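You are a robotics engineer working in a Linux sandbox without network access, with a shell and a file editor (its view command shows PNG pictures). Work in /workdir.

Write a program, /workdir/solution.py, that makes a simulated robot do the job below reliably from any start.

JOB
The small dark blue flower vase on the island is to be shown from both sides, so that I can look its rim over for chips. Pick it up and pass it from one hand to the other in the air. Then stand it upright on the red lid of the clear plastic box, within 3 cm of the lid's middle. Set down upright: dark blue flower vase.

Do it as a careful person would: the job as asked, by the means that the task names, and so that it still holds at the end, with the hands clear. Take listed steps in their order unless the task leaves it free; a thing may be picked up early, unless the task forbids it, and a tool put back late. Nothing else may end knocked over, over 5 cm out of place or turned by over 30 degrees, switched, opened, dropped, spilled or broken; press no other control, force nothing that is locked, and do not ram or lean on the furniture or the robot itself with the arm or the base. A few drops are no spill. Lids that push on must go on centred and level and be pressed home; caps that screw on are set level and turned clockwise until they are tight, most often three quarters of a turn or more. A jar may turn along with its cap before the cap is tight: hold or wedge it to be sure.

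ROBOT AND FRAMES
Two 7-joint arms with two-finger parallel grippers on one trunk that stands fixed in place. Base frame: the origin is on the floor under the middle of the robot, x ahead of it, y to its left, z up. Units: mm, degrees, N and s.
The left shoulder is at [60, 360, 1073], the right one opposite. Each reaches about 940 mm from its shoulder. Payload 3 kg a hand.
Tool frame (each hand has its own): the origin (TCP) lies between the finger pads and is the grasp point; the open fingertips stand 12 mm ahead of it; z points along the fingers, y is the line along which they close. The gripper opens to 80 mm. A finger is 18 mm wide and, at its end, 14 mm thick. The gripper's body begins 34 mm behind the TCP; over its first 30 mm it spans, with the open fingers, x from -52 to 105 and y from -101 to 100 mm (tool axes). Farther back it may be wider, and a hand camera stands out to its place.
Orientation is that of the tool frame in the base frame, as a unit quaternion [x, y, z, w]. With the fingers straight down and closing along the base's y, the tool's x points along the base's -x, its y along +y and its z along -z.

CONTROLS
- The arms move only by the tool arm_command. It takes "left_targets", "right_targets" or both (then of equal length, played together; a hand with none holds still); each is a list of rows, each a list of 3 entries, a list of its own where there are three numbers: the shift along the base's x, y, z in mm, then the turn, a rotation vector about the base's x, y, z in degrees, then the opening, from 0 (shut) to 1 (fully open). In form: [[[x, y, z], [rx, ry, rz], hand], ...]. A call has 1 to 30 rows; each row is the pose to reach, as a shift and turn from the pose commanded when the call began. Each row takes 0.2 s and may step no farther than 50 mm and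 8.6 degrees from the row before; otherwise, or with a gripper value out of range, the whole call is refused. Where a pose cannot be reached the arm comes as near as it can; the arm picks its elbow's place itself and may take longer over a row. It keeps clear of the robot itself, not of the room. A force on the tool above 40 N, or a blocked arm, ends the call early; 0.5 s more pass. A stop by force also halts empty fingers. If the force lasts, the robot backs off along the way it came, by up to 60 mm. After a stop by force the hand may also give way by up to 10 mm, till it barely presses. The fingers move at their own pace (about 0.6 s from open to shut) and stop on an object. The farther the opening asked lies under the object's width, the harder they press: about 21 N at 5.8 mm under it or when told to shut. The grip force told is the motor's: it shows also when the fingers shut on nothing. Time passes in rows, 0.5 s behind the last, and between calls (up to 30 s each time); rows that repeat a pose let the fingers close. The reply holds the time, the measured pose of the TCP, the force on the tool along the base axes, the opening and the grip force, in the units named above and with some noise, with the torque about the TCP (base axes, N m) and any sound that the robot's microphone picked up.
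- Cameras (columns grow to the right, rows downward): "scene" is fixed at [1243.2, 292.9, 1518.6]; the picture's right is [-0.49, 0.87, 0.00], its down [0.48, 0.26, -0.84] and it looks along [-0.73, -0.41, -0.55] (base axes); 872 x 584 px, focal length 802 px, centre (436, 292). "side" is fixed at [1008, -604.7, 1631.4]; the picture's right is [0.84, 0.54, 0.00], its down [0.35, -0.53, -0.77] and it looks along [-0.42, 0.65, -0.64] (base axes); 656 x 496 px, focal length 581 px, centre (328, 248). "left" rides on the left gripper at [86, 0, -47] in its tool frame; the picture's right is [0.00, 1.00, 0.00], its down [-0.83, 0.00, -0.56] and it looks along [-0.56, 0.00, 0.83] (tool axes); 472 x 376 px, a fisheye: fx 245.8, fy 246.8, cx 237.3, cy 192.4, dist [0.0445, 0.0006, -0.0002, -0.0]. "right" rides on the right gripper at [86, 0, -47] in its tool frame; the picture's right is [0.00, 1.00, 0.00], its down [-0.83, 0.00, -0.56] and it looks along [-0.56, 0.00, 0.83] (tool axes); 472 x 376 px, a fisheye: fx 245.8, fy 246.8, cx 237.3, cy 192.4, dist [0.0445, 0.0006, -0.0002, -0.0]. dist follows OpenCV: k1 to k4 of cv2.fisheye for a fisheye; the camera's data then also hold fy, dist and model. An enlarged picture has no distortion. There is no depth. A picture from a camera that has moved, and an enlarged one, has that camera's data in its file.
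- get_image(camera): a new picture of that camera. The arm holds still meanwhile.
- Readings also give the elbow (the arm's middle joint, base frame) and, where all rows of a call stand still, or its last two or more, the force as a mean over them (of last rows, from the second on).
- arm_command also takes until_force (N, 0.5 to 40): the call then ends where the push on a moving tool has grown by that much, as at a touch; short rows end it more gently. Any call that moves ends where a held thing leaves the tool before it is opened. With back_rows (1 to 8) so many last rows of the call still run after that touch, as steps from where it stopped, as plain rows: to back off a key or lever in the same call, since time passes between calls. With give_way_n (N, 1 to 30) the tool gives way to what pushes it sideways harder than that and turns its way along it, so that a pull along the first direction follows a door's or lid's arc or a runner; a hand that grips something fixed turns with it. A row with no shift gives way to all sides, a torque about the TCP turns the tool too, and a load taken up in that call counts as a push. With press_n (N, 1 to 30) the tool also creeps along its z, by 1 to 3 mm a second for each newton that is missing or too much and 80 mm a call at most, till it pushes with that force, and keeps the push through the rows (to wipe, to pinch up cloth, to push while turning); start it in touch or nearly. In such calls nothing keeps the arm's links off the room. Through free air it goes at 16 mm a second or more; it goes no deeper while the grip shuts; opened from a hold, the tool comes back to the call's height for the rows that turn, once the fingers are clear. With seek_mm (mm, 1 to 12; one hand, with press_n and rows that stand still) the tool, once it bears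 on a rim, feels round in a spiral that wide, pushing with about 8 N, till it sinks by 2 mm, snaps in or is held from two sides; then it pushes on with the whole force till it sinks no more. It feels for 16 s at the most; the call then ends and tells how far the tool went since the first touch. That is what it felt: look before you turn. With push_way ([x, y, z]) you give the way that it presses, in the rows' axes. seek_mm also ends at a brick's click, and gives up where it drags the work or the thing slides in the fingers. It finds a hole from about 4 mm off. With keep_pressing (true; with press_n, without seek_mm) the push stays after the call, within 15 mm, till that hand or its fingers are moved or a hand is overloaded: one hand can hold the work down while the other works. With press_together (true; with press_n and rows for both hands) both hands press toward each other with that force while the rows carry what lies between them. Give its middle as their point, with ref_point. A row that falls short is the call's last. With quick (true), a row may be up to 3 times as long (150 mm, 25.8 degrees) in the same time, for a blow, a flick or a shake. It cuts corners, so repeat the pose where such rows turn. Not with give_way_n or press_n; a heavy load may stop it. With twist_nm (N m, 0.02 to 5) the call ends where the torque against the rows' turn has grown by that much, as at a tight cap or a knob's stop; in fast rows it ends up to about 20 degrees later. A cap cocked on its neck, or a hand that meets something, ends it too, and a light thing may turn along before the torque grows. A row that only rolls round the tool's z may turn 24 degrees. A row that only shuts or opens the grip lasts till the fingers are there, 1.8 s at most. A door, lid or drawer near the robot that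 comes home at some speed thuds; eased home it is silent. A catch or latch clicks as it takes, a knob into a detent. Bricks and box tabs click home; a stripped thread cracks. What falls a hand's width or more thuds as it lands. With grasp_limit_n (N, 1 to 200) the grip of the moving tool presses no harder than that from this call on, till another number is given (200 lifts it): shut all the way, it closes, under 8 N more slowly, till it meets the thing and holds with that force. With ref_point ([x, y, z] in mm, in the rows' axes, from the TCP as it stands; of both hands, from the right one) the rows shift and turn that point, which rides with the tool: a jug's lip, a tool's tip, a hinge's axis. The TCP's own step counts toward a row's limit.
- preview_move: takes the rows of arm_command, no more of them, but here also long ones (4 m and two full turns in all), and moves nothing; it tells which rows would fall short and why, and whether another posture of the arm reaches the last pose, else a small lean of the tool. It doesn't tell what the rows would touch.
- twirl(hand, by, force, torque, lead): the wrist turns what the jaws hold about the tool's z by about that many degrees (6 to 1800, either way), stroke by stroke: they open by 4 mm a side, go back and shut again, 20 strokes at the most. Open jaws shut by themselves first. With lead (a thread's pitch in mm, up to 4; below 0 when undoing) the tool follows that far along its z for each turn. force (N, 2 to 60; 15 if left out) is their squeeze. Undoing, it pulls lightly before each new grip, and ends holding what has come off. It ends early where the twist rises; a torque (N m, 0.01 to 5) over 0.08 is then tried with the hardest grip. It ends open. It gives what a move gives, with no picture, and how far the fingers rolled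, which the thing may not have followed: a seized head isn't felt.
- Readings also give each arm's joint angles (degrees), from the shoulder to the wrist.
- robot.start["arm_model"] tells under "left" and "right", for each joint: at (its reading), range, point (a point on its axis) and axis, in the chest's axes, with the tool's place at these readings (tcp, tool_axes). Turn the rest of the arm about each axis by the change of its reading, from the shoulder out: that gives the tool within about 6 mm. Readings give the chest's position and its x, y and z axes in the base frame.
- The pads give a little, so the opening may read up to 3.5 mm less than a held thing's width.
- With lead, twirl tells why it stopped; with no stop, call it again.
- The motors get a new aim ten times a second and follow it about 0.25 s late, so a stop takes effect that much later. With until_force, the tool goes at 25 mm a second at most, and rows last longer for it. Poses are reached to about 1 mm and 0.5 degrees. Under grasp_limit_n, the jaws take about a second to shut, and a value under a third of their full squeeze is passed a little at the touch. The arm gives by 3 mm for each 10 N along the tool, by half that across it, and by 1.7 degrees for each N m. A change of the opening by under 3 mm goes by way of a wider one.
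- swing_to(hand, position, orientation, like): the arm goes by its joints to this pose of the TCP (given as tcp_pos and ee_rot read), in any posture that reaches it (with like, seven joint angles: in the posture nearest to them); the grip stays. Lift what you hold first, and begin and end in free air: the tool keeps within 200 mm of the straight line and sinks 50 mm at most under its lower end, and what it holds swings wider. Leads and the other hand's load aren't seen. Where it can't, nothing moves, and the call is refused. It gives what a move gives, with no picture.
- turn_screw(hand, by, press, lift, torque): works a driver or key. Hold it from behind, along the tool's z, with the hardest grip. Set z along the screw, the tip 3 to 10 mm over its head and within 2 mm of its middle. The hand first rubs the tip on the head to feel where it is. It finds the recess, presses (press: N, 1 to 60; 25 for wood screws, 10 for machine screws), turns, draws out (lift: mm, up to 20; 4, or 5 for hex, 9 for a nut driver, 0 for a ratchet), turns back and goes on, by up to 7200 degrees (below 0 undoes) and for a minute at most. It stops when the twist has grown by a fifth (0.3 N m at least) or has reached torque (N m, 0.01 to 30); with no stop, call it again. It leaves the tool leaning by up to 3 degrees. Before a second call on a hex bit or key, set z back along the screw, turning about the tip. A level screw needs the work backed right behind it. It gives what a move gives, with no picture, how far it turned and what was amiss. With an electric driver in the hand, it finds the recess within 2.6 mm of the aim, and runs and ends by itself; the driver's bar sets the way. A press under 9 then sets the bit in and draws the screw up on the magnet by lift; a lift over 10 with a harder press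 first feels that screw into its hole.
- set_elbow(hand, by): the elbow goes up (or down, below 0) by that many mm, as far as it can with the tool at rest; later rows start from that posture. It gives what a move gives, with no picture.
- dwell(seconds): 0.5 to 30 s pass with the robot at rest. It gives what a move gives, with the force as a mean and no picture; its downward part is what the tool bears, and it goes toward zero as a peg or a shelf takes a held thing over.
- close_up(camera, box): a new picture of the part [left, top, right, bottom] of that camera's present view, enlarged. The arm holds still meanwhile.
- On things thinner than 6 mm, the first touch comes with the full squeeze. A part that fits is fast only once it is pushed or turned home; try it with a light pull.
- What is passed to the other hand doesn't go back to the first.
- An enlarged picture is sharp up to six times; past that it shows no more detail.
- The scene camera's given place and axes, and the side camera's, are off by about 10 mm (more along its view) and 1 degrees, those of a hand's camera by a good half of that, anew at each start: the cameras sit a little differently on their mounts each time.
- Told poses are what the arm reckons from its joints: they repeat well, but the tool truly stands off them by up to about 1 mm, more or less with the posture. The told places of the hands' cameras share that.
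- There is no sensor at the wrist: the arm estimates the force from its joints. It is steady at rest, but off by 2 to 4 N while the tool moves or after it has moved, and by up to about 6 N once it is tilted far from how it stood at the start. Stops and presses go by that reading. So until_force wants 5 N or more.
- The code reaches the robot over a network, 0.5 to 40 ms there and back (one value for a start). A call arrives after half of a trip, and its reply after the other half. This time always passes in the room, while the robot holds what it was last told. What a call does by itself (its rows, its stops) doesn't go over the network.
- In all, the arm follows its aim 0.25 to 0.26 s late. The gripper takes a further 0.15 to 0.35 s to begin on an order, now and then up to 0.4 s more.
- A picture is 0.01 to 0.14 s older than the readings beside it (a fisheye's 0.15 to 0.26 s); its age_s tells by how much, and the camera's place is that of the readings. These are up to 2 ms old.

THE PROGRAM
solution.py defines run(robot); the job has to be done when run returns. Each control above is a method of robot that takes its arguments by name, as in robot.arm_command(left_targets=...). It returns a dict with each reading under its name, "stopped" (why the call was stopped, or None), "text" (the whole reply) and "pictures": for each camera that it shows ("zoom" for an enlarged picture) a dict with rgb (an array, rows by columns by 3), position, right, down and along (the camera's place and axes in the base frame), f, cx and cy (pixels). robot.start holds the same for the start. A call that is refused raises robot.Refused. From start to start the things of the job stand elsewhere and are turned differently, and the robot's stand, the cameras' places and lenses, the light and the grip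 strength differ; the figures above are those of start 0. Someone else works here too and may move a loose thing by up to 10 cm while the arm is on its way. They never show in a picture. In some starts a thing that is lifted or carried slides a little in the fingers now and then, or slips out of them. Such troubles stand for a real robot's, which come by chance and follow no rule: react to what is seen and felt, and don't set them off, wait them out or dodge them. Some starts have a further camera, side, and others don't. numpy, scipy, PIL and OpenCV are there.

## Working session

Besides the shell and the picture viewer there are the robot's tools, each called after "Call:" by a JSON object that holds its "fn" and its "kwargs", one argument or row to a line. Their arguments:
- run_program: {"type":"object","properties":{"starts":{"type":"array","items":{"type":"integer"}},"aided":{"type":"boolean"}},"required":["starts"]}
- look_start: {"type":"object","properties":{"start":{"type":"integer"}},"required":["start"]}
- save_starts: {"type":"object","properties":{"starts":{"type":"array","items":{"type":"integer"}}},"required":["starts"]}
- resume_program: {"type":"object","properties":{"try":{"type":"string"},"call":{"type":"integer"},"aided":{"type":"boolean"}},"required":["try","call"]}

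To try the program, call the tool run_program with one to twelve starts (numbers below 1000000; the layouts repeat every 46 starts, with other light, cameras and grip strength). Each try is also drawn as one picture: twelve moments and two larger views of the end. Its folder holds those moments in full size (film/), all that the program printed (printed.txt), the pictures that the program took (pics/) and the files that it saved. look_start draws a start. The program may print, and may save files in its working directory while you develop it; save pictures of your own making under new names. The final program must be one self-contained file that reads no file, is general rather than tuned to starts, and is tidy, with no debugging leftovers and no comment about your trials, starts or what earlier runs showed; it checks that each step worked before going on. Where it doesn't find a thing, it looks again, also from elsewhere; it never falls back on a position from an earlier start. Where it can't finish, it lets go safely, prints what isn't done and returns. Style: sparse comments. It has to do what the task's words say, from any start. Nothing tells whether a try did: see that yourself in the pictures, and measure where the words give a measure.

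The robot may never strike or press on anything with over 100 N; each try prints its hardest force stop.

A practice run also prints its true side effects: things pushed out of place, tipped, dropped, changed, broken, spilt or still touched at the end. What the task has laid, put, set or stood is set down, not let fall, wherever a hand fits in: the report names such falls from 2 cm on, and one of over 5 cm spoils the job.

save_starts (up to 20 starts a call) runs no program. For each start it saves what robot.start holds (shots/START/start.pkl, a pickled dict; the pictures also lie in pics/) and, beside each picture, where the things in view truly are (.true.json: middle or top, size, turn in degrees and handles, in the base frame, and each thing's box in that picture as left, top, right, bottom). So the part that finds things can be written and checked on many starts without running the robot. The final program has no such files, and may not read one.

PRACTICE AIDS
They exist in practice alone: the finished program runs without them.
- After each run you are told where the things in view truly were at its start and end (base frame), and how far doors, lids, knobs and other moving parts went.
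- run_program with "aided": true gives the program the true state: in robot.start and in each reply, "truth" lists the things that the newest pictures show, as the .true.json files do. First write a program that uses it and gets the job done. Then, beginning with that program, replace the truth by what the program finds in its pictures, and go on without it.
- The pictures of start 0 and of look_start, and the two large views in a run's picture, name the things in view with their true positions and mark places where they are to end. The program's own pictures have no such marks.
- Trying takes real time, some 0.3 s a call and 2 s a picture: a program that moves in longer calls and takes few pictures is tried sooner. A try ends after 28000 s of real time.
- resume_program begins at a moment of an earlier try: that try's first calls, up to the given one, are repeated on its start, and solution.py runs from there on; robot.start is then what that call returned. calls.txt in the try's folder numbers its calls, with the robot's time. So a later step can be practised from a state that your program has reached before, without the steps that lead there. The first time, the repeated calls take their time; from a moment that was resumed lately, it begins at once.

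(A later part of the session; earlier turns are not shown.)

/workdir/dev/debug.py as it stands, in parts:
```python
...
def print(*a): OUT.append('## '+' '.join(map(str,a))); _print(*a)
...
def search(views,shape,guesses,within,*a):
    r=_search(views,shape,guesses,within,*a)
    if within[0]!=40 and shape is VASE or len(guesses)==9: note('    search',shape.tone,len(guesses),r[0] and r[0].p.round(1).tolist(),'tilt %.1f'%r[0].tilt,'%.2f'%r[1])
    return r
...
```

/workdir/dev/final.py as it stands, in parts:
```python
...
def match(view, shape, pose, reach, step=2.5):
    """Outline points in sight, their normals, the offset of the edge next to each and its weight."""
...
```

Call:
{"fn": "run_program", "kwargs": {
  "starts": [203,215,47,48,66,87,100,111,123,134,145,156],
  "aided": true
}}

```text
start 203: the program ran to its end; ended at 376 s after 333 calls; force stops 0; side effects: bud vase tipped; picture: runs/059_start203/film.png
truly, at the start (base frame, mm): dark blue bud vase middle [915.0, 100.0, 972.0], turned -90.0 degrees; lid middle [875.0, -150.0, 973.0], turned -90.0 degrees
truly, at the end (base frame, mm): dark blue bud vase middle [327.0, 129.0, 25.0], turned -87.0 degrees; lid middle [875.0, -150.0, 973.0], turned -90.0 degrees
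truly, parts that move: island utensil drawer slides from 0 (shut) to 360 (open) mm: 0 at the start, 0 to 0 on the way, 0 at the end; island spoon drawer slides from 0 (shut) to 360 (open) mm: 0 at the start, 0 to 0 on the way, 0 at the end; vent key slides from 0 (shut) to 2 (open) mm: -0 at the start, -0 to -0 on the way, -0 at the end
DROP left 1 height 24
Looking again, as the left hand was stopped: the held thing left the tool.
Looking again, as the vase isn't in the left hand.
Looking again, as the vase isn't in the left hand.
Looking again, as the vase isn't in the left hand.
Looking again, as the fingers didn't close round the vase.
Looking again, as the fingers didn't close round the vase.
Not done: passing the vase over and placing it, as the vase can't be found.

start 215: the program ran to its end; ended at 106 s after 98 calls; force stops 0; side effects: bud vase tipped; bud vase was dropped, not set down; picture: runs/059_start215/film.png
truly, at the start (base frame, mm): dark blue bud vase middle [810.0, 182.0, 972.0], turned -90.0 degrees; lid middle [770.0, -68.0, 973.0], turned -90.0 degrees; food box middle [770.0, -68.0, 944.0], turned -90.0 degrees; vent key middle [731.0, -502.0, 920.0], slid to -0.0 (shut 0.0, open 2.0)
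truly, at the end (base frame, mm): dark blue bud vase middle [942.0, 35.0, 939.0], turned -147.0 degrees; lid middle [769.0, -68.0, 973.0], turned -89.0 degrees; vent key middle [731.0, -502.0, 920.0], slid to -0.0 (shut 0.0, open 2.0)
truly, parts that move: vent key slides from 0 (shut) to 2 (open) mm: -0 at the start, -0 to -0 on the way, -0 at the end; island utensil drawer slides from 0 (shut) to 360 (open) mm: 0 at the start, 0 to 0 on the way, 0 at the end; island spoon drawer slides from 0 (shut) to 360 (open) mm: 0 at the start, 0 to 0 on the way, 0 at the end
DROP right 4 height 96
Looking again, as the right hand was stopped: the held thing left the tool.
Not done: standing the vase on the lid, as the vase is out of safe reach.

start 47: the program ran to its end; ended at 180 s after 147 calls; force stops 0; side effects: none; picture: runs/059_start47/film.png
truly, at the start (base frame, mm): dark blue bud vase middle [860.0, 16.0, 972.0], turned -90.0 degrees; lid middle [820.0, -234.0, 973.0], turned -90.0 degrees; food box middle [820.0, -234.0, 944.0], turned -90.0 degrees
truly, at the end (base frame, mm): dark blue bud vase middle [821.0, -240.0, 1036.0], turned -170.0 degrees; lid middle [820.0, -234.0, 973.0], turned -90.0 degrees; vent key middle [781.0, -502.0, 920.0], slid to -0.0 (shut 0.0, open 2.0); food box middle [820.0, -234.0, 944.0], turned -90.0 degrees
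truly, parts that move: vent key slides from 0 (shut) to 2 (open) mm: -0 at the start, -0 to -0 on the way, -0 at the end; island utensil drawer slides from 0 (shut) to 360 (open) mm: 0 at the start, 0 to 0 on the way, 0 at the end; island spoon drawer slides from 0 (shut) to 360 (open) mm: 0 at the start, 0 to 0 on the way, 0 at the end
Looking again, as the vase isn't seen where it was.
DROP left 1 height 24
Looking again, as the left hand was stopped: the held thing left the tool.
Done: the vase went from hand to hand and stands on the lid.

start 48: the program ran to its end; ended at 200 s after 188 calls; force stops 0; side effects: none; picture: runs/059_start48/film.png
truly, at the start (base frame, mm): dark blue bud vase middle [860.0, -10.0, 972.0], turned -90.0 degrees; lid middle [820.0, -260.0, 973.0], turned -90.0 degrees; food box middle [820.0, -260.0, 944.0], turned -90.0 degrees
truly, at the end (base frame, mm): dark blue bud vase middle [817.0, -253.0, 1036.0], turned -112.0 degrees; lid middle [820.0, -260.0, 973.0], turned -90.0 degrees; vent key middle [781.0, -502.0, 920.0], slid to -0.0 (shut 0.0, open 2.0); food box middle [820.0, -260.0, 944.0], turned -90.0 degrees
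truly, parts that move: vent key slides from 0 (shut) to 2 (open) mm: -0 at the start, -0 to -0 on the way, -0 at the end; island utensil drawer slides from 0 (shut) to 360 (open) mm: 0 at the start, 0 to 0 on the way, 0 at the end; island spoon drawer slides from 0 (shut) to 360 (open) mm: 0 at the start, 0 to 0 on the way, 0 at the end
DROP right 2 height 83
Looking again, as the right hand was stopped: the held thing left the tool.
Done: the vase went from hand to hand and stands on the lid.

start 66: the program ran to its end; ended at 146 s after 121 calls; force stops 0; side effects: none; picture: runs/059_start66/film.png
truly, at the start (base frame, mm): dark blue bud vase middle [810.0, -22.0, 972.0], turned -90.0 degrees; lid middle [770.0, -272.0, 973.0], turned -90.0 degrees; food box middle [770.0, -272.0, 944.0], turned -90.0 degrees
truly, at the end (base frame, mm): dark blue bud vase middle [770.0, -266.0, 1036.0], turned -157.0 degrees; lid middle [770.0, -272.0, 973.0], turned -90.0 degrees; vent key middle [731.0, -552.0, 920.0], slid to -0.0 (shut 0.0, open 2.0); food box middle [770.0, -272.0, 944.0], turned -90.0 degrees
truly, parts that move: vent key slides from 0 (shut) to 2 (open) mm: -0 at the start, -0 to -0 on the way, -0 at the end; island utensil drawer slides from 0 (shut) to 360 (open) mm: 0 at the start, 0 to 0 on the way, 0 at the end; island spoon drawer slides from 0 (shut) to 360 (open) mm: 0 at the start, 0 to 0 on the way, 0 at the end
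DROP left 0 height 25
Looking again, as the left hand was stopped: the held thing left the tool.
Done: the vase went from hand to hand and stands on the lid.

start 87: the program ran to its end; ended at 278 s after 259 calls; force stops 0; side effects: none; picture: runs/059_start87/film.png
truly, at the start (base frame, mm): dark blue bud vase middle [860.0, -47.0, 972.0], turned -90.0 degrees; lid middle [820.0, -297.0, 973.0], turned -90.0 degrees; food box middle [820.0, -297.0, 944.0], turned -90.0 degrees
truly, at the end (base frame, mm): dark blue bud vase middle [819.0, -297.0, 1036.0], turned -151.0 degrees; lid middle [820.0, -297.0, 973.0], turned -90.0 degrees; vent key middle [781.0, -552.0, 920.0], slid to -0.0 (shut 0.0, open 2.0); food box middle [820.0, -297.0, 944.0], turned -90.0 degrees
truly, parts that move: island utensil drawer slides from 0 (shut) to 360 (open) mm: 0 at the start, 0 to 0 on the way, 0 at the end; island spoon drawer slides from 0 (shut) to 360 (open) mm: 0 at the start, 0 to 0 on the way, 0 at the end; vent key slides from 0 (shut) to 2 (open) mm: -0 at the start, -0 to -0 on the way, -0 at the end
DROP left 0 height 24
Looking again, as the left hand was stopped: the held thing left the tool.
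Looking again, as the vase has slid to its rim.
Looking again, as the vase has slid to its rim.
Done: the vase went from hand to hand and stands on the lid.

start 100: the program ran to its end; ended at 138 s after 106 calls; force stops 0; side effects: bud vase broken; bud vase was dropped, not set down; picture: runs/059_start100/film.png
truly, at the start (base frame, mm): dark blue bud vase middle [860.0, 175.0, 972.0], turned -90.0 degrees; lid middle [820.0, -75.0, 973.0], turned -90.0 degrees; food box middle [820.0, -75.0, 944.0], turned -90.0 degrees
truly, at the end (base frame, mm): dark blue bud vase middle [10440.0, -10807.0, -59997.0], turned 108.0 degrees; lid middle [822.0, -77.0, 973.0], turned -92.0 degrees; food box middle [822.0, -77.0, 944.0], turned -92.0 degrees
truly, parts that move: island utensil drawer slides from 0 (shut) to 360 (open) mm: 0 at the start, 0 to 0 on the way, 0 at the end; vent key slides from 0 (shut) to 2 (open) mm: -0 at the start, -0 to -0 on the way, -0 at the end
DROP right 3 height 98
Looking again, as the right hand was stopped: the held thing left the tool.
Not done: standing the vase on the lid, as the vase can't be found.

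start 111: the program ran to its end; ended at 260 s after 228 calls; force stops 0; side effects: none; picture: runs/059_start111/film.png
truly, at the start (base frame, mm): dark blue bud vase middle [915.0, 100.0, 972.0], turned -90.0 degrees; lid middle [875.0, -150.0, 973.0], turned -90.0 degrees; food box middle [875.0, -150.0, 944.0], turned -90.0 degrees
truly, at the end (base frame, mm): dark blue bud vase middle [872.0, -143.0, 1036.0], turned -136.0 degrees; lid middle [875.0, -150.0, 973.0], turned -90.0 degrees; vent key middle [731.0, -552.0, 920.0], slid to -0.0 (shut 0.0, open 2.0); food box middle [875.0, -150.0, 944.0], turned -90.0 degrees
truly, parts that move: vent key slides from 0 (shut) to 2 (open) mm: -0 at the start, -0 to -0 on the way, -0 at the end; island utensil drawer slides from 0 (shut) to 360 (open) mm: 0 at the start, 0 to 0 on the way, 0 at the end; island spoon drawer slides from 0 (shut) to 360 (open) mm: 0 at the start, 0 to 0 on the way, 0 at the end
DROP left 1 height 24
Looking again, as the left hand was stopped: the held thing left the tool.
Done: the vase went from hand to hand and stands on the lid.

start 123: the program ran to its end; ended at 87 s after 71 calls; force stops 0; side effects: bud vase tipped; bud vase was dropped, not set down; picture: runs/059_start123/film.png
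truly, at the start (base frame, mm): dark blue bud vase middle [810.0, 182.0, 972.0], turned -90.0 degrees; lid middle [770.0, -68.0, 973.0], turned -90.0 degrees; food box middle [770.0, -68.0, 944.0], turned -90.0 degrees; vent key middle [731.0, -502.0, 920.0], slid to -0.0 (shut 0.0, open 2.0)
truly, at the end (base frame, mm): dark blue bud vase middle [788.0, 248.0, 939.0], turned 168.0 degrees; lid middle [775.0, -65.0, 973.0], turned -90.0 degrees; food box middle [775.0, -65.0, 944.0], turned -90.0 degrees
truly, parts that move: vent key slides from 0 (shut) to 2 (open) mm: -0 at the start, -0 to -0 on the way, -0 at the end; island utensil drawer slides from 0 (shut) to 360 (open) mm: 0 at the start, 0 to 0 on the way, 0 at the end; island spoon drawer slides from 0 (shut) to 360 (open) mm: 0 at the start, 0 to 0 on the way, 0 at the end
DROP right 0 height 36
Looking again, as the right hand was stopped: the held thing left the tool.
Not done: standing the vase on the lid, as the vase is out of safe reach.

start 134: the program ran to its end; ended at 268 s after 275 calls; force stops 0; side effects: none; picture: runs/059_start134/film.png
truly, at the start (base frame, mm): dark blue bud vase middle [810.0, -60.0, 972.0], turned -90.0 degrees; lid middle [770.0, -310.0, 973.0], turned -90.0 degrees; food box middle [770.0, -310.0, 944.0], turned -90.0 degrees; vent key middle [731.0, -552.0, 920.0], slid to -0.0 (shut 0.0, open 2.0)
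truly, at the end (base frame, mm): dark blue bud vase middle [769.0, -307.0, 1036.0], turned -169.0 degrees; lid middle [770.0, -310.0, 973.0], turned -90.0 degrees; vent key middle [731.0, -552.0, 920.0], slid to -0.0 (shut 0.0, open 2.0); food box middle [770.0, -310.0, 944.0], turned -90.0 degrees
truly, parts that move: vent key slides from 0 (shut) to 2 (open) mm: -0 at the start, -0 to -0 on the way, -0 at the end; island utensil drawer slides from 0 (shut) to 360 (open) mm: 0 at the start, 0 to 0 on the way, 0 at the end; island spoon drawer slides from 0 (shut) to 360 (open) mm: 0 at the start, 0 to 0 on the way, 0 at the end
DROP left 1 height 40
Looking again, as the left hand was stopped: the held thing left the tool.
Done: the vase went from hand to hand and stands on the lid.

start 145: the program ran to its end; ended at 213 s after 178 calls; force stops 0; side effects: none; picture: runs/059_start145/film.png
truly, at the start (base frame, mm): dark blue bud vase middle [810.0, 176.0, 972.0], turned -90.0 degrees; lid middle [770.0, -74.0, 973.0], turned -90.0 degrees; food box middle [770.0, -74.0, 944.0], turned -90.0 degrees
truly, at the end (base frame, mm): dark blue bud vase middle [770.0, -72.0, 1036.0], turned -2.0 degrees; lid middle [770.0, -74.0, 973.0], turned -90.0 degrees; food box middle [770.0, -74.0, 944.0], turned -90.0 degrees; vent key middle [731.0, -552.0, 920.0], slid to -0.0 (shut 0.0, open 2.0)
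truly, parts that move: vent key slides from 0 (shut) to 2 (open) mm: -0 at the start, -0 to -0 on the way, -0 at the end; island utensil drawer slides from 0 (shut) to 360 (open) mm: 0 at the start, 0 to 0 on the way, 0 at the end
DROP left 0 height 12
Looking again, as the left hand was stopped: the held thing left the tool.
Done: the vase went from hand to hand and stands on the lid.

start 156: the program ran to its end; ended at 252 s after 224 calls; force stops 0; side effects: none; picture: runs/059_start156/film.png
truly, at the start (base frame, mm): dark blue bud vase middle [810.0, 34.0, 972.0], turned -90.0 degrees; lid middle [770.0, -216.0, 973.0], turned -90.0 degrees
truly, at the end (base frame, mm): dark blue bud vase middle [770.0, -214.0, 1036.0], turned -78.0 degrees; lid middle [770.0, -216.0, 973.0], turned -90.0 degrees; vent key middle [731.0, -552.0, 920.0], slid to -0.0 (shut 0.0, open 2.0); food box middle [770.0, -216.0, 944.0], turned -90.0 degrees
truly, parts that move: island utensil drawer slides from 0 (shut) to 360 (open) mm: 0 at the start, 0 to 0 on the way, 0 at the end; island spoon drawer slides from 0 (shut) to 360 (open) mm: 0 at the start, 0 to 0 on the way, 0 at the end; vent key slides from 0 (shut) to 2 (open) mm: -0 at the start, -0 to -0 on the way, -0 at the end
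DROP left 0 height 25
Looking again, as the left hand was stopped: the held thing left the tool.
Done: the vase went from hand to hand and stands on the lid.
```

```bash
cd /workdir; cut -c1-230 runs/059_start203/out.txt | grep -v "^    search\|follow_lid\|^reaches\|^find_" | sed -n '18,175p'
```

```text
  t40.6 left 2 [847.9, 91.8, 1033.1] w 26.7 80.0 F [1.3, 1.3, -2.6] elb 1208.0 T ([847.0, 91.0, 997.0], 1, -108.0) 
  t42.2 left 5 [848.6, 92.9, 1054.3] w 26.7 80.0 F [-0.8, 1.2, -0.7] elb 1166.0 T ([850.0, 74.0, 1024.0], 30, -111.0) 
## DROP left 1 height 24
  t43.7 left 3 [848.6, 92.8, 1054.2] w 47.8 80.0 F [-1.6, 1.6, 1.7] elb 1166.0 T ([851.0, 78.0, 973.0], 37, -112.0) 
  t44.9 left 3 [847.6, 91.8, 1069.0] w 47.8 80.0 F [-2.2, 1.6, 0.4] elb 1175.0 T ([881.0, 128.0, 939.0], 100, 29.0) 
  t46.8 left 3 [847.6, 91.8, 1068.9] w 0.0 80.0 F [-2.1, 1.5, 0.3] elb 1175.0 T ([882.0, 127.0, 939.0], 100, 23.0) 
## Looking again, as the left hand was stopped: the held thing left the tool.
  t48.9 left 8 [834.1, 155.3, 1174.3] w 0.0 80.0 F [-0.6, 0.5, 0.8] elb 1244.1 T ([882.0, 127.0, 939.0], 100, 23.0) 
  t50.9 left 3 [833.9, 155.3, 1175.4] w 79.5 80.0 F [-0.7, -0.3, -0.2] elb 1244.1 T ([882.0, 127.0, 939.0], 100, 23.0) 
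  t56.2 left 24 [697.3, 321.2, 1224.4] w 79.5 80.0 F [0.4, -0.5, -1.0] elb 1354.1 T ([882.0, 127.0, 939.0], 100, 23.0) 
  t61.0 right 21 [698.8, -138.9, 1225.0] w 79.5 80.0 F [-1.3, 0.7, 0.1] elb 1321.9 T ([882.0, 127.0, 939.0], 100, 23.0) 
survey 3.0s (('[880.7, 125.1, 940.0] tilt 100 hd 76', 'T', ([882.0, 127.0, 939.0], 100, 23.0)), [872.3, -152.0, 982.8], ([875.0, -150.0, 973.0], 0, -90.0))
  t67.0 left 7 [574.1, 548.8, 1224.4] w 79.5 80.0 F [0.5, 0.2, -1.8] elb 1392.1 T ([882.0, 127.0, 939.0], 100, 23.0) 
  t69.0 right 7 [574.3, -351.3, 1224.4] w 79.5 80.0 F [-1.8, 0.0, 0.0] elb 1397.9 T ([882.0, 127.0, 939.0], 100, 23.0) 
plan 0.1s ('left', '[880.7, 125.1, 940.0] tilt 100 hd 76', 'grasp', [0.9, -0.4, 0.17], [-7.0, 3.0, -1.0], None, 14)
  t73.6 left 18 [820.5, 109.2, 1141.0] w 79.5 80.0 F [-0.4, 0.5, 0.6] elb 1287.8 T ([882.0, 127.0, 939.0], 100, 23.0) 
track 0.7s ('[881.2, 130.9, 940.0] tilt 100 hd 76', 'T', ([882.0, 127.0, 939.0], 100, 23.0))
  t77.9 left 5 [836.4, 113.0, 1035.0] w 79.5 80.0 F [0.5, 1.8, 0.8] elb 1262.8 T ([882.0, 127.0, 939.0], 100, 23.0) 
track 0.2s ('[882.0, 130.0, 940.0] tilt 100 hd 76', 'T', ([882.0, 127.0, 939.0], 100, 23.0))
  t80.1 left 2 [845.4, 109.9, 1016.2] w 79.5 80.0 F [1.1, 2.8, 1.1] elb 1246.1 T ([882.0, 127.0, 939.0], 100, 23.0) 
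track 0.2s ('[882.0, 130.4, 940.0] tilt 100 hd 76', 'T', ([882.0, 127.0, 939.0], 100, 23.0))
  t82.6 left 3 [856.9, 108.1, 987.5] w 79.5 80.0 F [0.6, 1.9, 0.0] elb 1225.1 T ([882.0, 127.0, 939.0], 100, 23.0) 
track 0.2s ('[881.8, 130.6, 940.0] tilt 100 hd 76', 'T', ([882.0, 127.0, 939.0], 100, 23.0))
  t85.9 left 4 [872.2, 104.9, 952.9] w 79.5 80.0 F [-0.1, 1.2, -0.2] elb 1190.2 T ([882.0, 127.0, 939.0], 100, 23.0) 
  t87.4 left 3 [872.0, 104.9, 952.1] w 59.2 80.0 F [0.1, 0.8, -0.3] elb 1190.2 T ([882.0, 127.0, 938.0], 100, 23.0) 
  t89.1 left 5 [830.0, 109.9, 977.1] w 59.2 80.0 F [1.0, 0.6, -2.1] elb 1251.9 T ([840.0, 132.0, 963.0], 100, 25.0) 
  t90.4 left 4 [788.7, 120.7, 976.3] w 59.2 80.0 F [0.7, 2.4, -2.3] elb 1288.0 T ([796.0, 144.0, 962.0], 100, 32.0) 
  t91.8 left 4 [789.1, 117.8, 976.6] w 59.2 80.0 F [0.6, 1.1, -1.0] elb 1279.2 T ([785.0, 142.0, 963.0], 100, 56.0) 
  t92.7 left 2 [789.3, 118.9, 976.2] w 59.2 80.0 F [1.7, 0.9, -0.7] elb 1270.0 T ([781.0, 141.0, 962.0], 100, 71.0) 
  t94.0 left 4 [789.6, 118.9, 958.3] w 59.2 80.0 F [0.8, 1.2, 0.8] elb 1264.1 T ([781.0, 141.0, 944.0], 100, 71.0) 
  t96.2 left 3 [789.7, 119.1, 957.5] w 59.2 80.0 F [2.0, 1.6, 0.3] elb 1264.1 T ([781.0, 141.0, 943.0], 100, 71.0) 
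  t97.3 left 3 [789.7, 119.0, 955.8] w 59.2 80.0 F [1.7, 1.4, 0.1] elb 1263.0 T ([781.0, 141.0, 942.0], 100, 71.0) 
  t98.5 left 3 [789.9, 119.0, 954.5] w 59.2 80.0 F [1.3, 1.3, 0.3] elb 1263.0 T ([781.0, 141.0, 940.0], 100, 71.0) 
  t99.6 left 3 [789.8, 118.9, 953.2] w 59.2 80.0 F [1.4, 1.2, 0.3] elb 1262.1 T ([781.0, 141.0, 939.0], 100, 71.0) 
  t100.7 left 3 [789.6, 118.3, 952.0] w 59.2 80.0 F [0.7, 1.2, 1.7] elb 1262.1 T ([781.0, 141.0, 938.0], 100, 70.0) 
  t101.9 left 3 [789.7, 118.5, 952.0] w 59.2 80.0 F [-0.2, 2.0, 4.3] elb 1260.8 T ([781.0, 141.0, 938.0], 100, 70.0) 
  t103.0 left 3 [789.7, 118.5, 952.0] w 59.2 80.0 F [-0.5, 2.5, 5.8] elb 1260.8 T ([781.0, 141.0, 938.0], 100, 70.0) 
set_down 0.0s ('[778.0, 143.7, 963.9] tilt 100 hd 121', 'T', ([781.0, 141.0, 938.0], 100, 70.0))
  t104.6 left 3 [789.7, 118.5, 951.9] w 62.1 80.0 F [0.5, 2.3, 0.8] elb 1261.8 T ([781.0, 141.0, 938.0], 100, 69.0) 
  t105.7 left 3 [789.7, 118.5, 951.9] w 66.1 80.0 F [0.6, 2.3, 0.7] elb 1261.8 T ([781.0, 141.0, 938.0], 100, 69.0) 
  t106.8 left 3 [789.7, 118.5, 951.9] w 69.3 80.0 F [0.6, 2.4, 0.6] elb 1261.8 T ([781.0, 141.0, 938.0], 100, 69.0) 
  t108.4 left 3 [789.6, 118.5, 951.9] w 74.2 80.0 F [0.4, 2.2, 0.6] elb 1261.8 T ([781.0, 141.0, 938.0], 100, 69.0) 
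  t109.7 left 3 [789.6, 118.5, 951.9] w 80.0 80.0 F [0.4, 2.2, 0.6] elb 1261.8 T ([781.0, 141.0, 938.0], 100, 69.0) 
  t112.2 left 10 [766.2, 104.1, 1171.0] w 80.0 80.0 F [1.1, 1.3, -1.2] elb 1308.0 T ([781.0, 141.0, 938.0], 100, 69.0) 
  t114.6 left 9 [641.6, 348.8, 1224.8] w 80.0 80.0 F [0.2, 1.5, -0.4] elb 1381.9 T ([781.0, 141.0, 938.0], 100, 69.0) 
  t116.6 right 7 [642.1, -108.6, 1224.7] w 80.0 80.0 F [-2.1, 1.6, 1.1] elb 1358.0 T ([781.0, 141.0, 938.0], 100, 69.0) 
survey 3.9s (('[779.1, 138.8, 939.9] tilt 100 hd 122', 'T', ([781.0, 141.0, 938.0], 100, 69.0)), [872.7, -152.0, 982.9], ([875.0, -150.0, 973.0], 0, -90.0))
  t123.5 right 7 [493.2, -334.5, 1224.1] w 80.0 80.0 F [-0.5, 1.4, 0.2] elb 1395.9 T ([781.0, 141.0, 938.0], 100, 69.0) 
  t125.6 left 7 [492.5, 566.0, 1225.0] w 80.0 80.0 F [1.2, 0.4, -0.1] elb 1396.0 T ([781.0, 141.0, 938.0], 100, 69.0) 
plan 0.1s ('left', '[779.1, 138.8, 939.9] tilt 100 hd 122', 'grasp', [0.99, 0.0, -0.14], [-4.0, 0.0, 68.0], None, 25)
  t129.4 left 12 [737.2, 207.9, 1131.1] w 80.0 80.0 F [0.6, 0.2, -0.7] elb 1347.9 T ([781.0, 141.0, 938.0], 100, 69.0) 
track 1.0s ('[777.5, 145.7, 939.9] tilt 100 hd 122', 'T', ([781.0, 141.0, 938.0], 100, 69.0))
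  t134.1 left 5 [742.1, 203.2, 1023.2] w 80.0 80.0 F [1.5, 2.6, 0.6] elb 1330.0 T ([781.0, 141.0, 938.0], 100, 69.0) 
track 0.3s ('[779.2, 143.7, 939.9] tilt 100 hd 121', 'T', ([781.0, 141.0, 938.0], 100, 69.0))
  t137.1 left 2 [747.6, 195.6, 1002.1] w 80.0 80.0 F [0.9, 1.6, -0.1] elb 1320.9 T ([781.0, 141.0, 938.0], 100, 69.0) 
track 0.3s ('[779.4, 143.7, 939.9] tilt 100 hd 122', 'T', ([781.0, 141.0, 938.0], 100, 69.0))
  t139.7 left 3 [751.9, 187.6, 973.5] w 80.0 80.0 F [-0.1, 1.8, 0.5] elb 1308.9 T ([781.0, 141.0, 938.0], 100, 69.0) 
track 0.3s ('[779.8, 142.7, 939.9] tilt 100 hd 122', 'T', ([781.0, 141.0, 938.0], 100, 69.0))
  t143.1 left 4 [758.6, 177.3, 937.1] w 80.0 80.0 F [-0.2, 1.7, -0.1] elb 1292.1 T ([781.0, 141.0, 938.0], 100, 69.0) 
  t144.8 left 3 [758.6, 177.8, 936.8] w 27.8 80.0 F [0.8, 1.9, -0.7] elb 1290.9 T ([781.0, 141.0, 938.0], 100, 68.0) 
  t146.4 left 5 [747.1, 169.7, 966.1] w 27.8 80.0 F [1.7, 2.7, -1.9] elb 1294.0 T ([772.0, 136.0, 949.0], 78, 11.0) 
  t147.9 left 5 [736.3, 155.4, 980.8] w 0.0 80.0 F [-0.2, 2.8, -0.7] elb 1266.9 T ([740.0, 136.0, 939.0], 100, 94.0) 
## Looking again, as the vase isn't in the left hand.
  t148.8 left 9 [736.7, 157.3, 984.9] w 0.0 80.0 F [0.8, 1.1, -1.3] elb 1268.2 T ([737.0, 133.0, 939.0], 100, 140.0) stopped in row 2 (left hand): the held thing left the tool; the commanded pose i
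  t150.7 left 3 [737.1, 156.8, 984.4] w 79.5 80.0 F [0.6, 1.4, -2.5] elb 1267.8 T ([737.0, 133.0, 939.0], 100, 140.0) 
  t153.1 left 9 [640.9, 349.1, 1223.7] w 79.5 80.0 F [1.0, -0.4, 0.0] elb 1383.0 T ([737.0, 133.0, 939.0], 100, 140.0) 
  t155.8 right 7 [640.5, -112.5, 1225.0] w 79.5 80.0 F [-0.8, -0.1, 0.3] elb 1359.0 T ([737.0, 133.0, 939.0], 100, 140.0) 
survey 4.2s (('[734.9, 131.1, 940.0] tilt 100 hd 137', 'T', ([737.0, 133.0, 939.0], 100, 140.0)), [872.6, -152.1, 982.9], ([875.0, -150.0, 973.0], 0, -90.0))
  t164.0 right 8 [456.1, -336.2, 1224.4] w 79.5 80.0 F [-2.6, 0.0, 0.1] elb 1388.8 T ([737.0, 133.0, 939.0], 100, 140.0) 
  t166.2 left 8 [454.6, 562.5, 1224.5] w 79.5 80.0 F [0.8, 0.3, -0.6] elb 1386.1 T ([737.0, 133.0, 939.0], 100, 140.0) 
plan 0.0s ('left', '[734.9, 131.1, 940.0] tilt 100 hd 137', 'grasp', [0.99, 0.0, -0.14], [-4.0, 0.0, 68.0], None, 25)
  t169.2 left 12 [676.2, 185.4, 1131.0] w 79.5 80.0 F [-0.8, 1.1, -1.3] elb 1378.0 T ([737.0, 133.0, 939.0], 100, 140.0) 
track 0.3s ('[734.6, 134.2, 940.0] tilt 100 hd 137', 'T', ([737.0, 133.0, 939.0], 100, 140.0))
  t172.1 left 5 [684.9, 181.3, 1023.1] w 79.5 80.0 F [-0.9, 2.1, 0.0] elb 1359.9 T ([737.0, 133.0, 939.0], 100, 140.0) 
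track 0.3s ('[735.8, 133.7, 940.0] tilt 100 hd 137', 'T', ([737.0, 133.0, 939.0], 100, 140.0))
  t174.4 left 2 [690.5, 176.1, 1003.8] w 79.5 80.0 F [-0.3, 1.9, 0.6] elb 1351.9 T ([737.0, 133.0, 939.0], 100, 140.0) 
track 0.3s ('[735.9, 134.0, 940.0] tilt 100 hd 137', 'T', ([737.0, 133.0, 939.0], 100, 140.0))
  t176.9 left 3 [698.1, 169.7, 972.6] w 79.5 80.0 F [1.6, 3.5, -0.1] elb 1339.0 T ([737.0, 133.0, 939.0], 100, 140.0) 
track 0.3s ('[736.0, 133.8, 940.0] tilt 100 hd 138', 'T', ([737.0, 133.0, 939.0], 100, 140.0))
  t180.3 left 4 [706.2, 160.5, 937.3] w 79.5 80.0 F [-0.4, 1.1, 1.2] elb 1322.0 T ([737.0, 133.0, 939.0], 100, 140.0) 
  t182.0 left 3 [706.3, 160.9, 937.0] w 27.5 80.0 F [0.0, 1.5, 0.9] elb 1322.1 T ([737.0, 133.0, 939.0], 100, 140.0) 
  t183.6 left 5 [722.9, 161.6, 964.2] w 0.0 80.0 F [0.0, 2.2, -1.0] elb 1318.0 T ([745.0, 150.0, 939.0], 100, 75.0) 
## Looking again, as the vase isn't in the left hand.
  t184.4 left 10 [722.6, 162.5, 966.9] w 0.0 80.0 F [0.6, 2.3, -0.6] elb 1319.0 T ([739.0, 144.0, 939.0], 100, 146.0) stopped in row 2 (left hand): the held thing left the tool; the commanded pose i
  t186.3 left 3 [722.9, 162.0, 965.9] w 80.0 80.0 F [1.3, 1.2, -1.6] elb 1318.9 T ([736.0, 141.0, 939.0], 100, -178.0) 
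  t188.7 left 9 [606.4, 345.6, 1224.1] w 80.0 80.0 F [1.3, 1.1, -2.6] elb 1392.0 T ([736.0, 141.0, 939.0], 100, -178.0) 
  t191.4 right 7 [604.6, -116.4, 1225.2] w 80.0 80.0 F [-0.4, 0.4, -1.6] elb 1377.1 T ([736.0, 141.0, 939.0], 100, -178.0) 
survey 5.0s (('[733.7, 138.4, 940.0] tilt 100 hd 130', 'T', ([736.0, 141.0, 939.0], 100, -178.0)), [872.8, -151.9, 982.8], ([875.0, -150.0, 973.0], 0, -90.0))
  t199.4 left 7 [451.3, 567.6, 1224.5] w 80.0 80.0 F [0.9, 1.0, -1.3] elb 1376.9 T ([736.0, 141.0, 939.0], 100, -178.0) 
  t202.2 right 7 [451.8, -329.6, 1225.1] w 80.0 80.0 F [-1.0, 1.8, 0.2] elb 1388.0 T ([736.0, 141.0, 939.0], 100, -178.0) 
plan 0.0s ('left', '[733.7, 138.4, 940.0] tilt 100 hd 130', 'grasp', [0.99, 0.0, -0.14], [-4.0, 0.0, 68.0], None, 25)
  t205.2 left 12 [681.6, 199.1, 1130.9] w 80.0 80.0 F [-0.7, 2.8, -1.4] elb 1375.0 T ([736.0, 141.0, 939.0], 100, -178.0) 
track 1.1s ('[733.5, 142.4, 940.0] tilt 100 hd 131', 'T', ([736.0, 141.0, 939.0], 100, -178.0))
  t210.0 left 5 [689.1, 194.2, 1022.1] w 80.0 80.0 F [0.8, 1.1, -0.7] elb 1355.1 T ([736.0, 141.0, 939.0], 100, -178.0) 
track 0.2s ('[734.4, 142.4, 940.0] tilt 100 hd 131', 'T', ([736.0, 141.0, 939.0], 100, -178.0))
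  t212.2 left 2 [694.1, 190.1, 1004.1] w 80.0 80.0 F [0.5, 1.2, -0.5] elb 1347.1 T ([736.0, 141.0, 939.0], 100, -178.0) 
track 0.3s ('[735.9, 141.0, 940.0] tilt 100 hd 130', 'T', ([736.0, 141.0, 939.0], 100, -178.0))
  t214.8 left 3 [702.4, 180.3, 971.9] w 80.0 80.0 F [-0.5, 1.3, -0.4] elb 1331.0 T ([736.0, 141.0, 939.0], 100, -178.0) 
track 0.3s ('[734.6, 141.8, 940.0] tilt 100 hd 131', 'T', ([736.0, 141.0, 939.0], 100, -178.0))
  t218.1 left 4 [708.3, 172.4, 936.8] w 80.0 80.0 F [0.8, 1.8, 0.1] elb 1315.1 T ([736.0, 141.0, 939.0], 100, -178.0) 
  t219.9 left 3 [708.3, 172.3, 936.6] w 27.8 80.0 F [0.3, 2.3, 0.3] elb 1315.1 T ([736.0, 141.0, 938.0], 100, -177.0) 
  t221.4 left 5 [728.3, 167.3, 964.9] w 27.8 80.0 F [2.5, 2.7, -2.2] elb 1306.9 T ([755.0, 137.0, 948.0], 79, -78.0) 
  t222.7 left 4 [716.6, 151.2, 979.2] w 27.8 80.0 F [2.1, 2.7, -2.6] elb 1288.0 T ([745.0, 127.0, 956.0], 68, -5.0) 
  t224.3 left 5 [717.0, 136.8, 999.9] w 27.8 80.0 F [0.8, 0.9, -4.1] elb 1260.9 T ([743.0, 117.0, 970.0], 54, 19.0) 
  t225.6 left 4 [728.2, 124.6, 1023.6] w 0.0 80.0 F [-0.7, -0.7, -4.3] elb 1233.0 T ([664.0, 87.0, 937.0], 104, -141.0) 
## Looking again, as the vase isn't in the left hand.
  t226.4 left 9 [728.8, 126.8, 1024.5] w 0.0 80.0 F [-1.2, 1.2, -0.7] elb 1232.1 T ([663.0, 86.0, 934.0], 109, -145.0) stopped in row 2 (left hand): the held thing left the tool; the commanded pose i
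  t228.2 left 3 [728.3, 126.8, 1024.3] w 80.0 80.0 F [-1.0, 1.9, -0.8] elb 1233.0 T ([663.0, 86.0, 934.0], 109, -145.0) 
  t230.5 left 9 [626.9, 350.9, 1224.3] w 80.0 80.0 F [-0.7, 0.7, -2.1] elb 1387.0 T ([663.0, 86.0, 934.0], 109, -145.0) 
  t232.8 right 8 [626.6, -108.5, 1224.6] w 80.0 80.0 F [-1.3, 0.8, -0.1] elb 1365.9 T ([663.0, 86.0, 934.0], 109, -145.0) 
survey 4.1s (('[659.1, 81.7, 939.9] tilt 100 hd -176', 'T', ([663.0, 86.0, 934.0], 109, -145.0)), [873.4, -151.8, 982.8], ([875.0, -150.0, 973.0], 0, -90.0))
  t240.2 right 8 [450.1, -367.0, 1224.6] w 80.0 80.0 F [-1.4, 1.2, -0.3] elb 1387.0 T ([663.0, 86.0, 934.0], 109, -145.0) 
  t242.2 left 7 [449.3, 532.4, 1224.0] w 80.0 80.0 F [1.6, 0.4, -0.8] elb 1367.9 T ([663.0, 86.0, 934.0], 109, -145.0) 
plan 0.1s ('left', '[659.1, 81.7, 939.9] tilt 100 hd -176', 'grasp', [0.99, 0.0, -0.14], [-4.0, 0.0, 68.0], None, 26)
  t245.7 left 14 [579.4, 76.4, 1130.9] w 80.0 80.0 F [0.6, 1.4, 1.1] elb 1391.9 T ([663.0, 86.0, 934.0], 109, -145.0) 
track 0.3s ('[659.7, 84.1, 939.9] tilt 100 hd -180', 'T', ([663.0, 86.0, 934.0], 109, -145.0))
  t249.7 left 5 [591.9, 84.5, 1022.6] w 80.0 80.0 F [-0.7, 0.6, 0.3] elb 1380.1 T ([663.0, 86.0, 934.0], 109, -145.0) 
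track 1.4s ('[654.4, 84.2, 939.9] tilt 100 hd -180', 'T', ([663.0, 86.0, 934.0], 109, -145.0))
  t253.9 left 1 [592.5, 84.3, 1003.1] w 80.0 80.0 F [-0.2, 1.5, -0.7] elb 1376.9 T ([663.0, 86.0, 934.0], 109, -145.0) 
track 0.7s ('[650.6, 84.7, 939.9] tilt 100 hd 179', 'T', ([663.0, 86.0, 934.0], 109, -145.0))
  t256.9 left 3 [598.9, 85.8, 973.0] w 80.0 80.0 F [0.0, 2.1, -0.5] elb 1368.2 T ([663.0, 86.0, 934.0], 109, -145.0) 
track 0.7s ('[649.9, 86.0, 939.9] tilt 100 hd 179', 'T', ([663.0, 86.0, 934.0], 109, -145.0))
  t260.7 left 4 [610.0, 86.1, 936.9] w 80.0 80.0 F [-0.9, 1.4, 2.5] elb 1354.0 T ([663.0, 86.0, 934.0], 109, -145.0) 
  t262.6 left 3 [609.5, 86.2, 936.9] w 0.0 80.0 F [-0.8, 2.2, 2.7] elb 1354.0 T ([659.0, 84.0, 937.0], 124, -144.0) 
  t264.2 left 3 [609.7, 86.6, 937.4] w 4.1 80.0 F [0.0, 2.1, 1.7] elb 1354.0 T ([659.0, 84.0, 937.0], 123, -145.0) 
  t265.3 left 3 [609.5, 86.5, 936.9] w 6.1 80.0 F [-0.2, 2.4, 2.1] elb 1354.0 T ([658.0, 84.0, 937.0], 124, -143.0) 
  t266.6 left 3 [609.5, 85.6, 937.4] w 10.1 80.0 F [-0.3, 2.2, 2.4] elb 1354.0 T ([659.0, 81.0, 937.0], 122, -135.0) 
  t268.2 left 3 [610.2, 86.6, 936.8] w 15.1 80.0 F [-0.7, 1.8, 2.2] elb 1354.0 T ([659.0, 78.0, 936.0], 120, -130.0) 
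  t270.1 left 3 [610.2, 86.7, 936.6] w 80.0 80.0 F [1.2, 1.4, 0.6] elb 1354.0 T ([664.0, 77.0, 934.0], 109, -121.0) 
## Looking again, as the fingers didn't close round the vase.
  t272.8 left 11 [588.3, 86.4, 1175.0] w 80.0 80.0 F [-0.2, 2.0, -1.3] elb 1392.8 T ([664.0, 77.0, 934.0], 109, -121.0) 
  t274.8 left 7 [526.2, 315.0, 1224.1] w 80.0 80.0 F [-0.7, -0.8, 0.1] elb 1395.9 T ([664.0, 77.0, 934.0], 109, -121.0) 
  t277.3 right 6 [526.0, -146.4, 1224.8] w 80.0 80.0 F [-0.7, 1.0, -0.7] elb 1398.0 T ([664.0, 77.0, 934.0], 109, -121.0) 
survey 3.4s (('[659.8, 71.9, 939.9] tilt 100 hd 177', 'T', ([664.0, 77.0, 934.0], 109, -121.0)), [872.6, -152.2, 982.8], ([875.0, -150.0, 973.0], 0, -90.0))
  t284.5 right 7 [450.6, -378.2, 1225.2] w 80.0 80.0 F [-1.9, -0.1, -1.7] elb 1387.0 T ([664.0, 77.0, 934.0], 109, -121.0) 
  t286.3 left 6 [450.3, 520.6, 1224.3] w 80.0 80.0 F [0.3, -0.5, -1.2] elb 1370.9 T ([664.0, 77.0, 934.0], 109, -121.0) 
plan 0.0s ('left', '[659.8, 71.9, 939.9] tilt 100 hd 177', 'grasp', [0.99, 0.0, -0.14], [-4.0, 0.0, 68.0], None, 24)
  t289.3 left 12 [580.1, 75.9, 1131.0] w 80.0 80.0 F [-0.7, 4.3, -0.7] elb 1392.2 T ([664.0, 77.0, 934.0], 109, -121.0) 
track 0.3s ('[660.9, 75.2, 939.9] tilt 100 hd 172', 'T', ([664.0, 77.0, 934.0], 109, -121.0))
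  t293.2 left 5 [592.9, 85.2, 1021.9] w 80.0 80.0 F [0.2, 0.7, 0.0] elb 1380.1 T ([664.0, 77.0, 934.0], 109, -121.0) 
track 2.0s ('[654.1, 79.4, 939.9] tilt 100 hd 171', 'T', ([664.0, 77.0, 934.0], 109, -121.0))
  t298.1 left 1 [593.4, 88.3, 1004.7] w 80.0 80.0 F [0.1, 1.3, -0.6] elb 1378.0 T ([664.0, 77.0, 934.0], 109, -121.0) 
track 0.9s ('[652.7, 76.8, 939.9] tilt 100 hd 171', 'T', ([664.0, 77.0, 934.0], 109, -121.0))
  t301.2 left 3 [601.2, 84.8, 972.3] w 80.0 80.0 F [-0.8, 2.4, 0.1] elb 1368.0 T ([664.0, 77.0, 934.0], 109, -121.0) 
track 1.0s ('[650.7, 77.9, 939.9] tilt 100 hd 170', 'T', ([664.0, 77.0, 934.0], 109, -121.0))
  t305.2 left 4 [611.5, 84.8, 936.8] w 80.0 80.0 F [-1.0, 2.8, 1.3] elb 1354.0 T ([664.0, 77.0, 934.0], 109, -121.0) 
  t307.1 left 3 [610.9, 85.1, 937.6] w 0.0 80.0 F [-2.3, 2.4, 1.9] elb 1353.9 T ([659.0, 81.0, 937.0], 124, -137.0) 
  t308.5 left 3 [611.7, 85.5, 937.5] w 3.8 80.0 F [-1.1, 1.0, 0.4] elb 1354.0 T ([658.0, 79.0, 937.0], 124, -138.0) 
  t309.6 left 3 [611.4, 85.4, 937.1] w 5.8 80.0 F [-1.8, 1.6, 1.5] elb 1354.1 T ([657.0, 80.0, 937.0], 126, -140.0) 
  t311.1 left 3 [611.2, 85.5, 937.5] w 9.3 80.0 F [-1.3, 1.2, 0.6] elb 1354.9 T ([656.0, 78.0, 937.0], 124, -142.0) 
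  t312.7 left 3 [611.1, 84.8, 937.2] w 15.4 80.0 F [-2.5, 1.0, 1.3] elb 1354.2 T ([656.0, 78.0, 937.0], 124, -146.0) 
  t314.4 left 3 [611.4, 85.2, 936.7] w 80.0 80.0 F [-1.0, 1.1, -0.8] elb 1354.0 T ([639.0, 72.0, 932.0], 111, -177.0) 
## Looking again, as the fingers didn't close round the vase.
  t317.1 left 11 [590.5, 89.0, 1175.7] w 79.8 80.0 F [0.1, 0.9, -0.5] elb 1394.0 T ([327.0, 129.0, 25.0], 100, -87.0) 
  t319.1 left 6 [527.1, 303.8, 1224.1] w 79.8 80.0 F [1.5, 0.5, -2.9] elb 1397.2 T ([327.0, 129.0, 25.0], 100, -87.0) 
  t321.6 right 6 [527.1, -158.6, 1225.0] w 79.8 80.0 F [-1.7, 2.2, -0.2] elb 1398.0 T ([327.0, 129.0, 25.0], 100, -87.0) 
  t328.2 right 5 [451.1, -305.5, 1224.2] w 79.8 80.0 F [-1.2, 1.9, -0.6] elb 1389.0 T ([327.0, 129.0, 25.0], 100, -87.0) 
  t329.8 left 5 [450.2, 153.1, 1224.9] w 79.8 80.0 F [-0.3, 2.6, -0.6] elb 1396.1 T ([327.0, 129.0, 25.0], 100, -87.0) 
```

View /workdir/runs/059_start203/film.png

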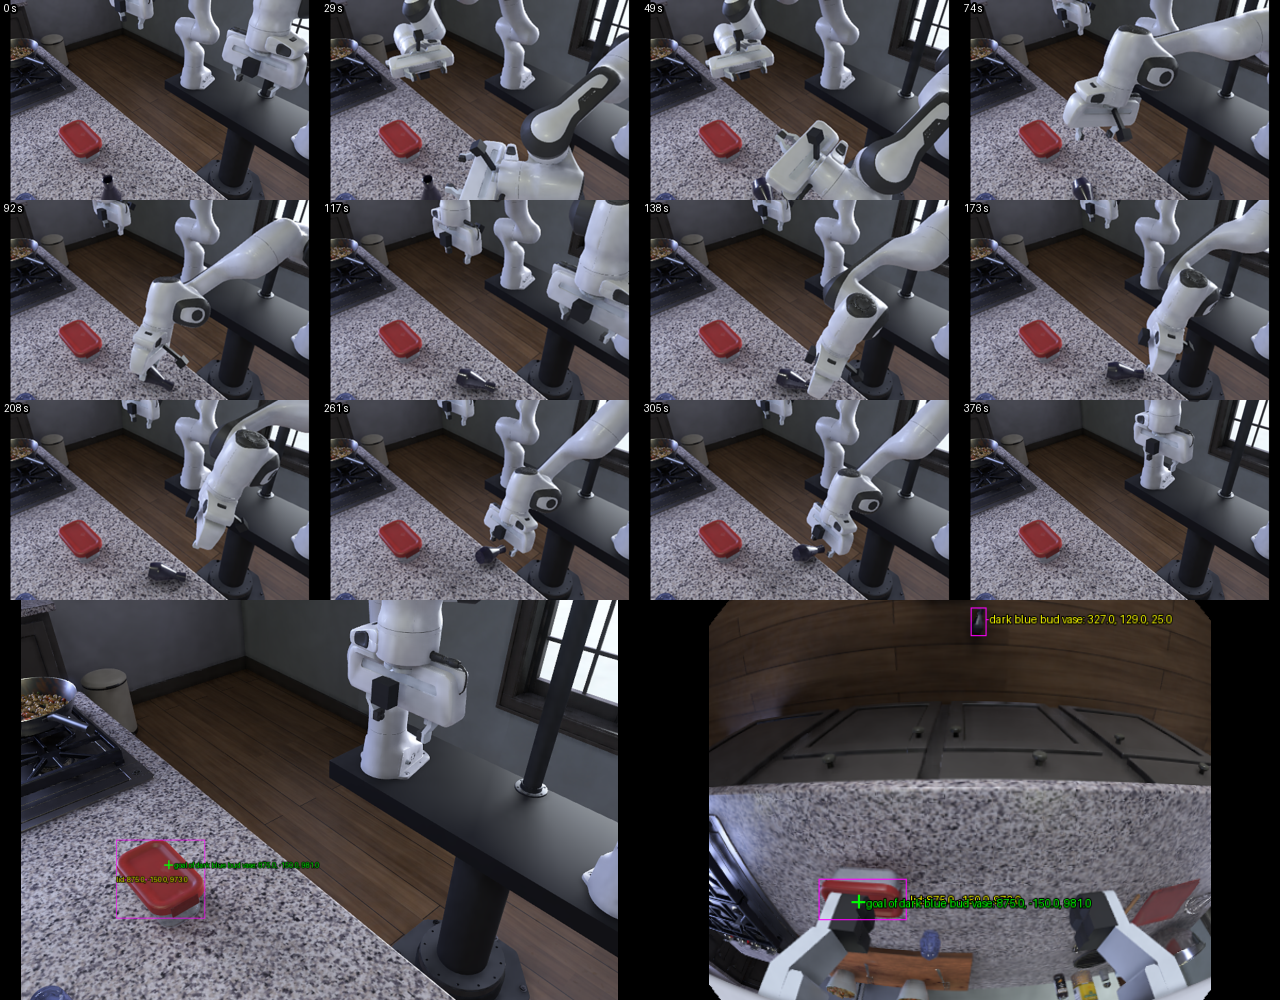

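```bash
cd /workdir; cat > dev/raises.py <<'E'
import glob,re,ast,sys,numpy as np
pat=re.compile(r't([\d.]+) (\w+) (\d+) (\[.*?\]) w ([\d.]+) ([\d.]+) F (\[.*?\]) elb [\d.]+ T (\(.*?\)|None)(.*)')
files=sorted(sum([glob.glob(f'runs/{p}*/out.txt') for p in sys.argv[1:]],[]))
n=ok=0
for f in files:
    L=open(f).read().split('\n')
    for i,l in enumerate(L):
        m=re.match(r"plan .*\('(\w+)', '.*tilt 100.*'grasp', (\[.*?\]), (\[.*?\]), None",l)
        if not m or ast.literal_eval(m.group(3))[2]<30: continue
        h=m.group(1); seq=[]; res='?'
        for k in L[i+1:]:
            if k.startswith('plan'): res='replan'; break
            if k.startswith('## Look'): res=k[20:60]; break
            if k.startswith('sense_held') and seq and seq[-1][1]<40: res='OK'; break
            mm=pat.search(k)
            if mm and mm.group(2)==h:
                w=float(mm.group(5 if h=='left' else 6)); T=ast.literal_eval(mm.group(8))
                if w<70 and T: seq.append((w,T[1]))
        if seq: n+=1; ok+=res=='OK'; print(f[5:-8].ljust(14),h[0],m.group(2),m.group(3),'w',seq[0][0],[t for w,t in seq],res)
print(ok,'of',n)
E
python3 dev/raises.py 02 03 04 05; echo; echo "unforced tip-overs:"; for f in runs/0[2-5]*/out.txt; do if grep -q "survey.*tilt 100" $f && ! grep -q "DROP\|FUMBLE\|CASE" $f; then echo $f $(tail -1 $f | cut -c1-60); fi; done; echo "unforced runs:"; grep -L "DROP\|FUMBLE\|CASE" runs/0[2-5]*/out.txt | wc -l
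```

```text
024_start4605  l [0.99, 0.0, -0.14] [-4.0, 0.0, 68.0] w 28.2 [101, 83, 100]  the vase isn't in the left hand.
024_start4605  l [0.99, 0.0, -0.14] [-4.0, 0.0, 68.0] w 27.9 [100, 81, 69, 55, 37, 21, 14, 17] OK
026_start4614  l [0.99, 0.0, -0.14] [-4.0, 0.0, 68.0] w 26.8 [100, 94, 69, 44, 19, 1] OK
054_start203   l [0.99, 0.0, -0.14] [-4.0, 0.0, 68.0] w 28.1 [100, 76, 62, 42, 26, 17, 22] OK
054_start215   l [0.99, 0.0, -0.14] [-4.0, 0.0, 68.0] w 27.1 [100, 93, 78, 58, 38, 16, 0] OK
059_start111   l [0.99, 0.0, -0.14] [-4.0, 0.0, 68.0] w 27.7 [100, 88, 58, 32, 7, 7] OK
059_start134   l [0.99, 0.0, -0.14] [-4.0, 0.0, 68.0] w 27.5 [100, 99, 88, 63, 38, 12, 1] OK
059_start145   l [0.99, 0.0, -0.14] [-4.0, 0.0, 68.0] w 27.4 [100, 98, 87, 72, 53, 32, 10, 0] OK
059_start156   l [0.99, 0.0, -0.14] [-4.0, 0.0, 68.0] w 27.4 [100, 88, 63, 38, 12, 0] OK
059_start203   l [0.99, 0.0, -0.14] [-4.0, 0.0, 68.0] w 27.8 [100, 78, 100]  the vase isn't in the left hand.
059_start203   l [0.99, 0.0, -0.14] [-4.0, 0.0, 68.0] w 27.5 [100, 100]  the vase isn't in the left hand.
059_start203   l [0.99, 0.0, -0.14] [-4.0, 0.0, 68.0] w 27.8 [100, 79, 68, 54, 104]  the vase isn't in the left hand.
059_start203   l [0.99, 0.0, -0.14] [-4.0, 0.0, 68.0] w 0.0 [124, 123, 124, 122, 120]  the fingers didn't close round the vase
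059_start203   l [0.99, 0.0, -0.14] [-4.0, 0.0, 68.0] w 0.0 [124, 124, 126, 124, 124]  the fingers didn't close round the vase
059_start48    r [0.99, 0.0, -0.14] [-4.0, 0.0, 68.0] w 27.6 [100, 88, 63, 38, 12, 0] OK
9 of 15

unforced tip-overs:
runs/024_start4605/out.txt ## Done: the vase went from hand to hand and stands on the l
runs/026_start4614/out.txt ## Done: the vase went from hand to hand and stands on the l
unforced runs:
82
```

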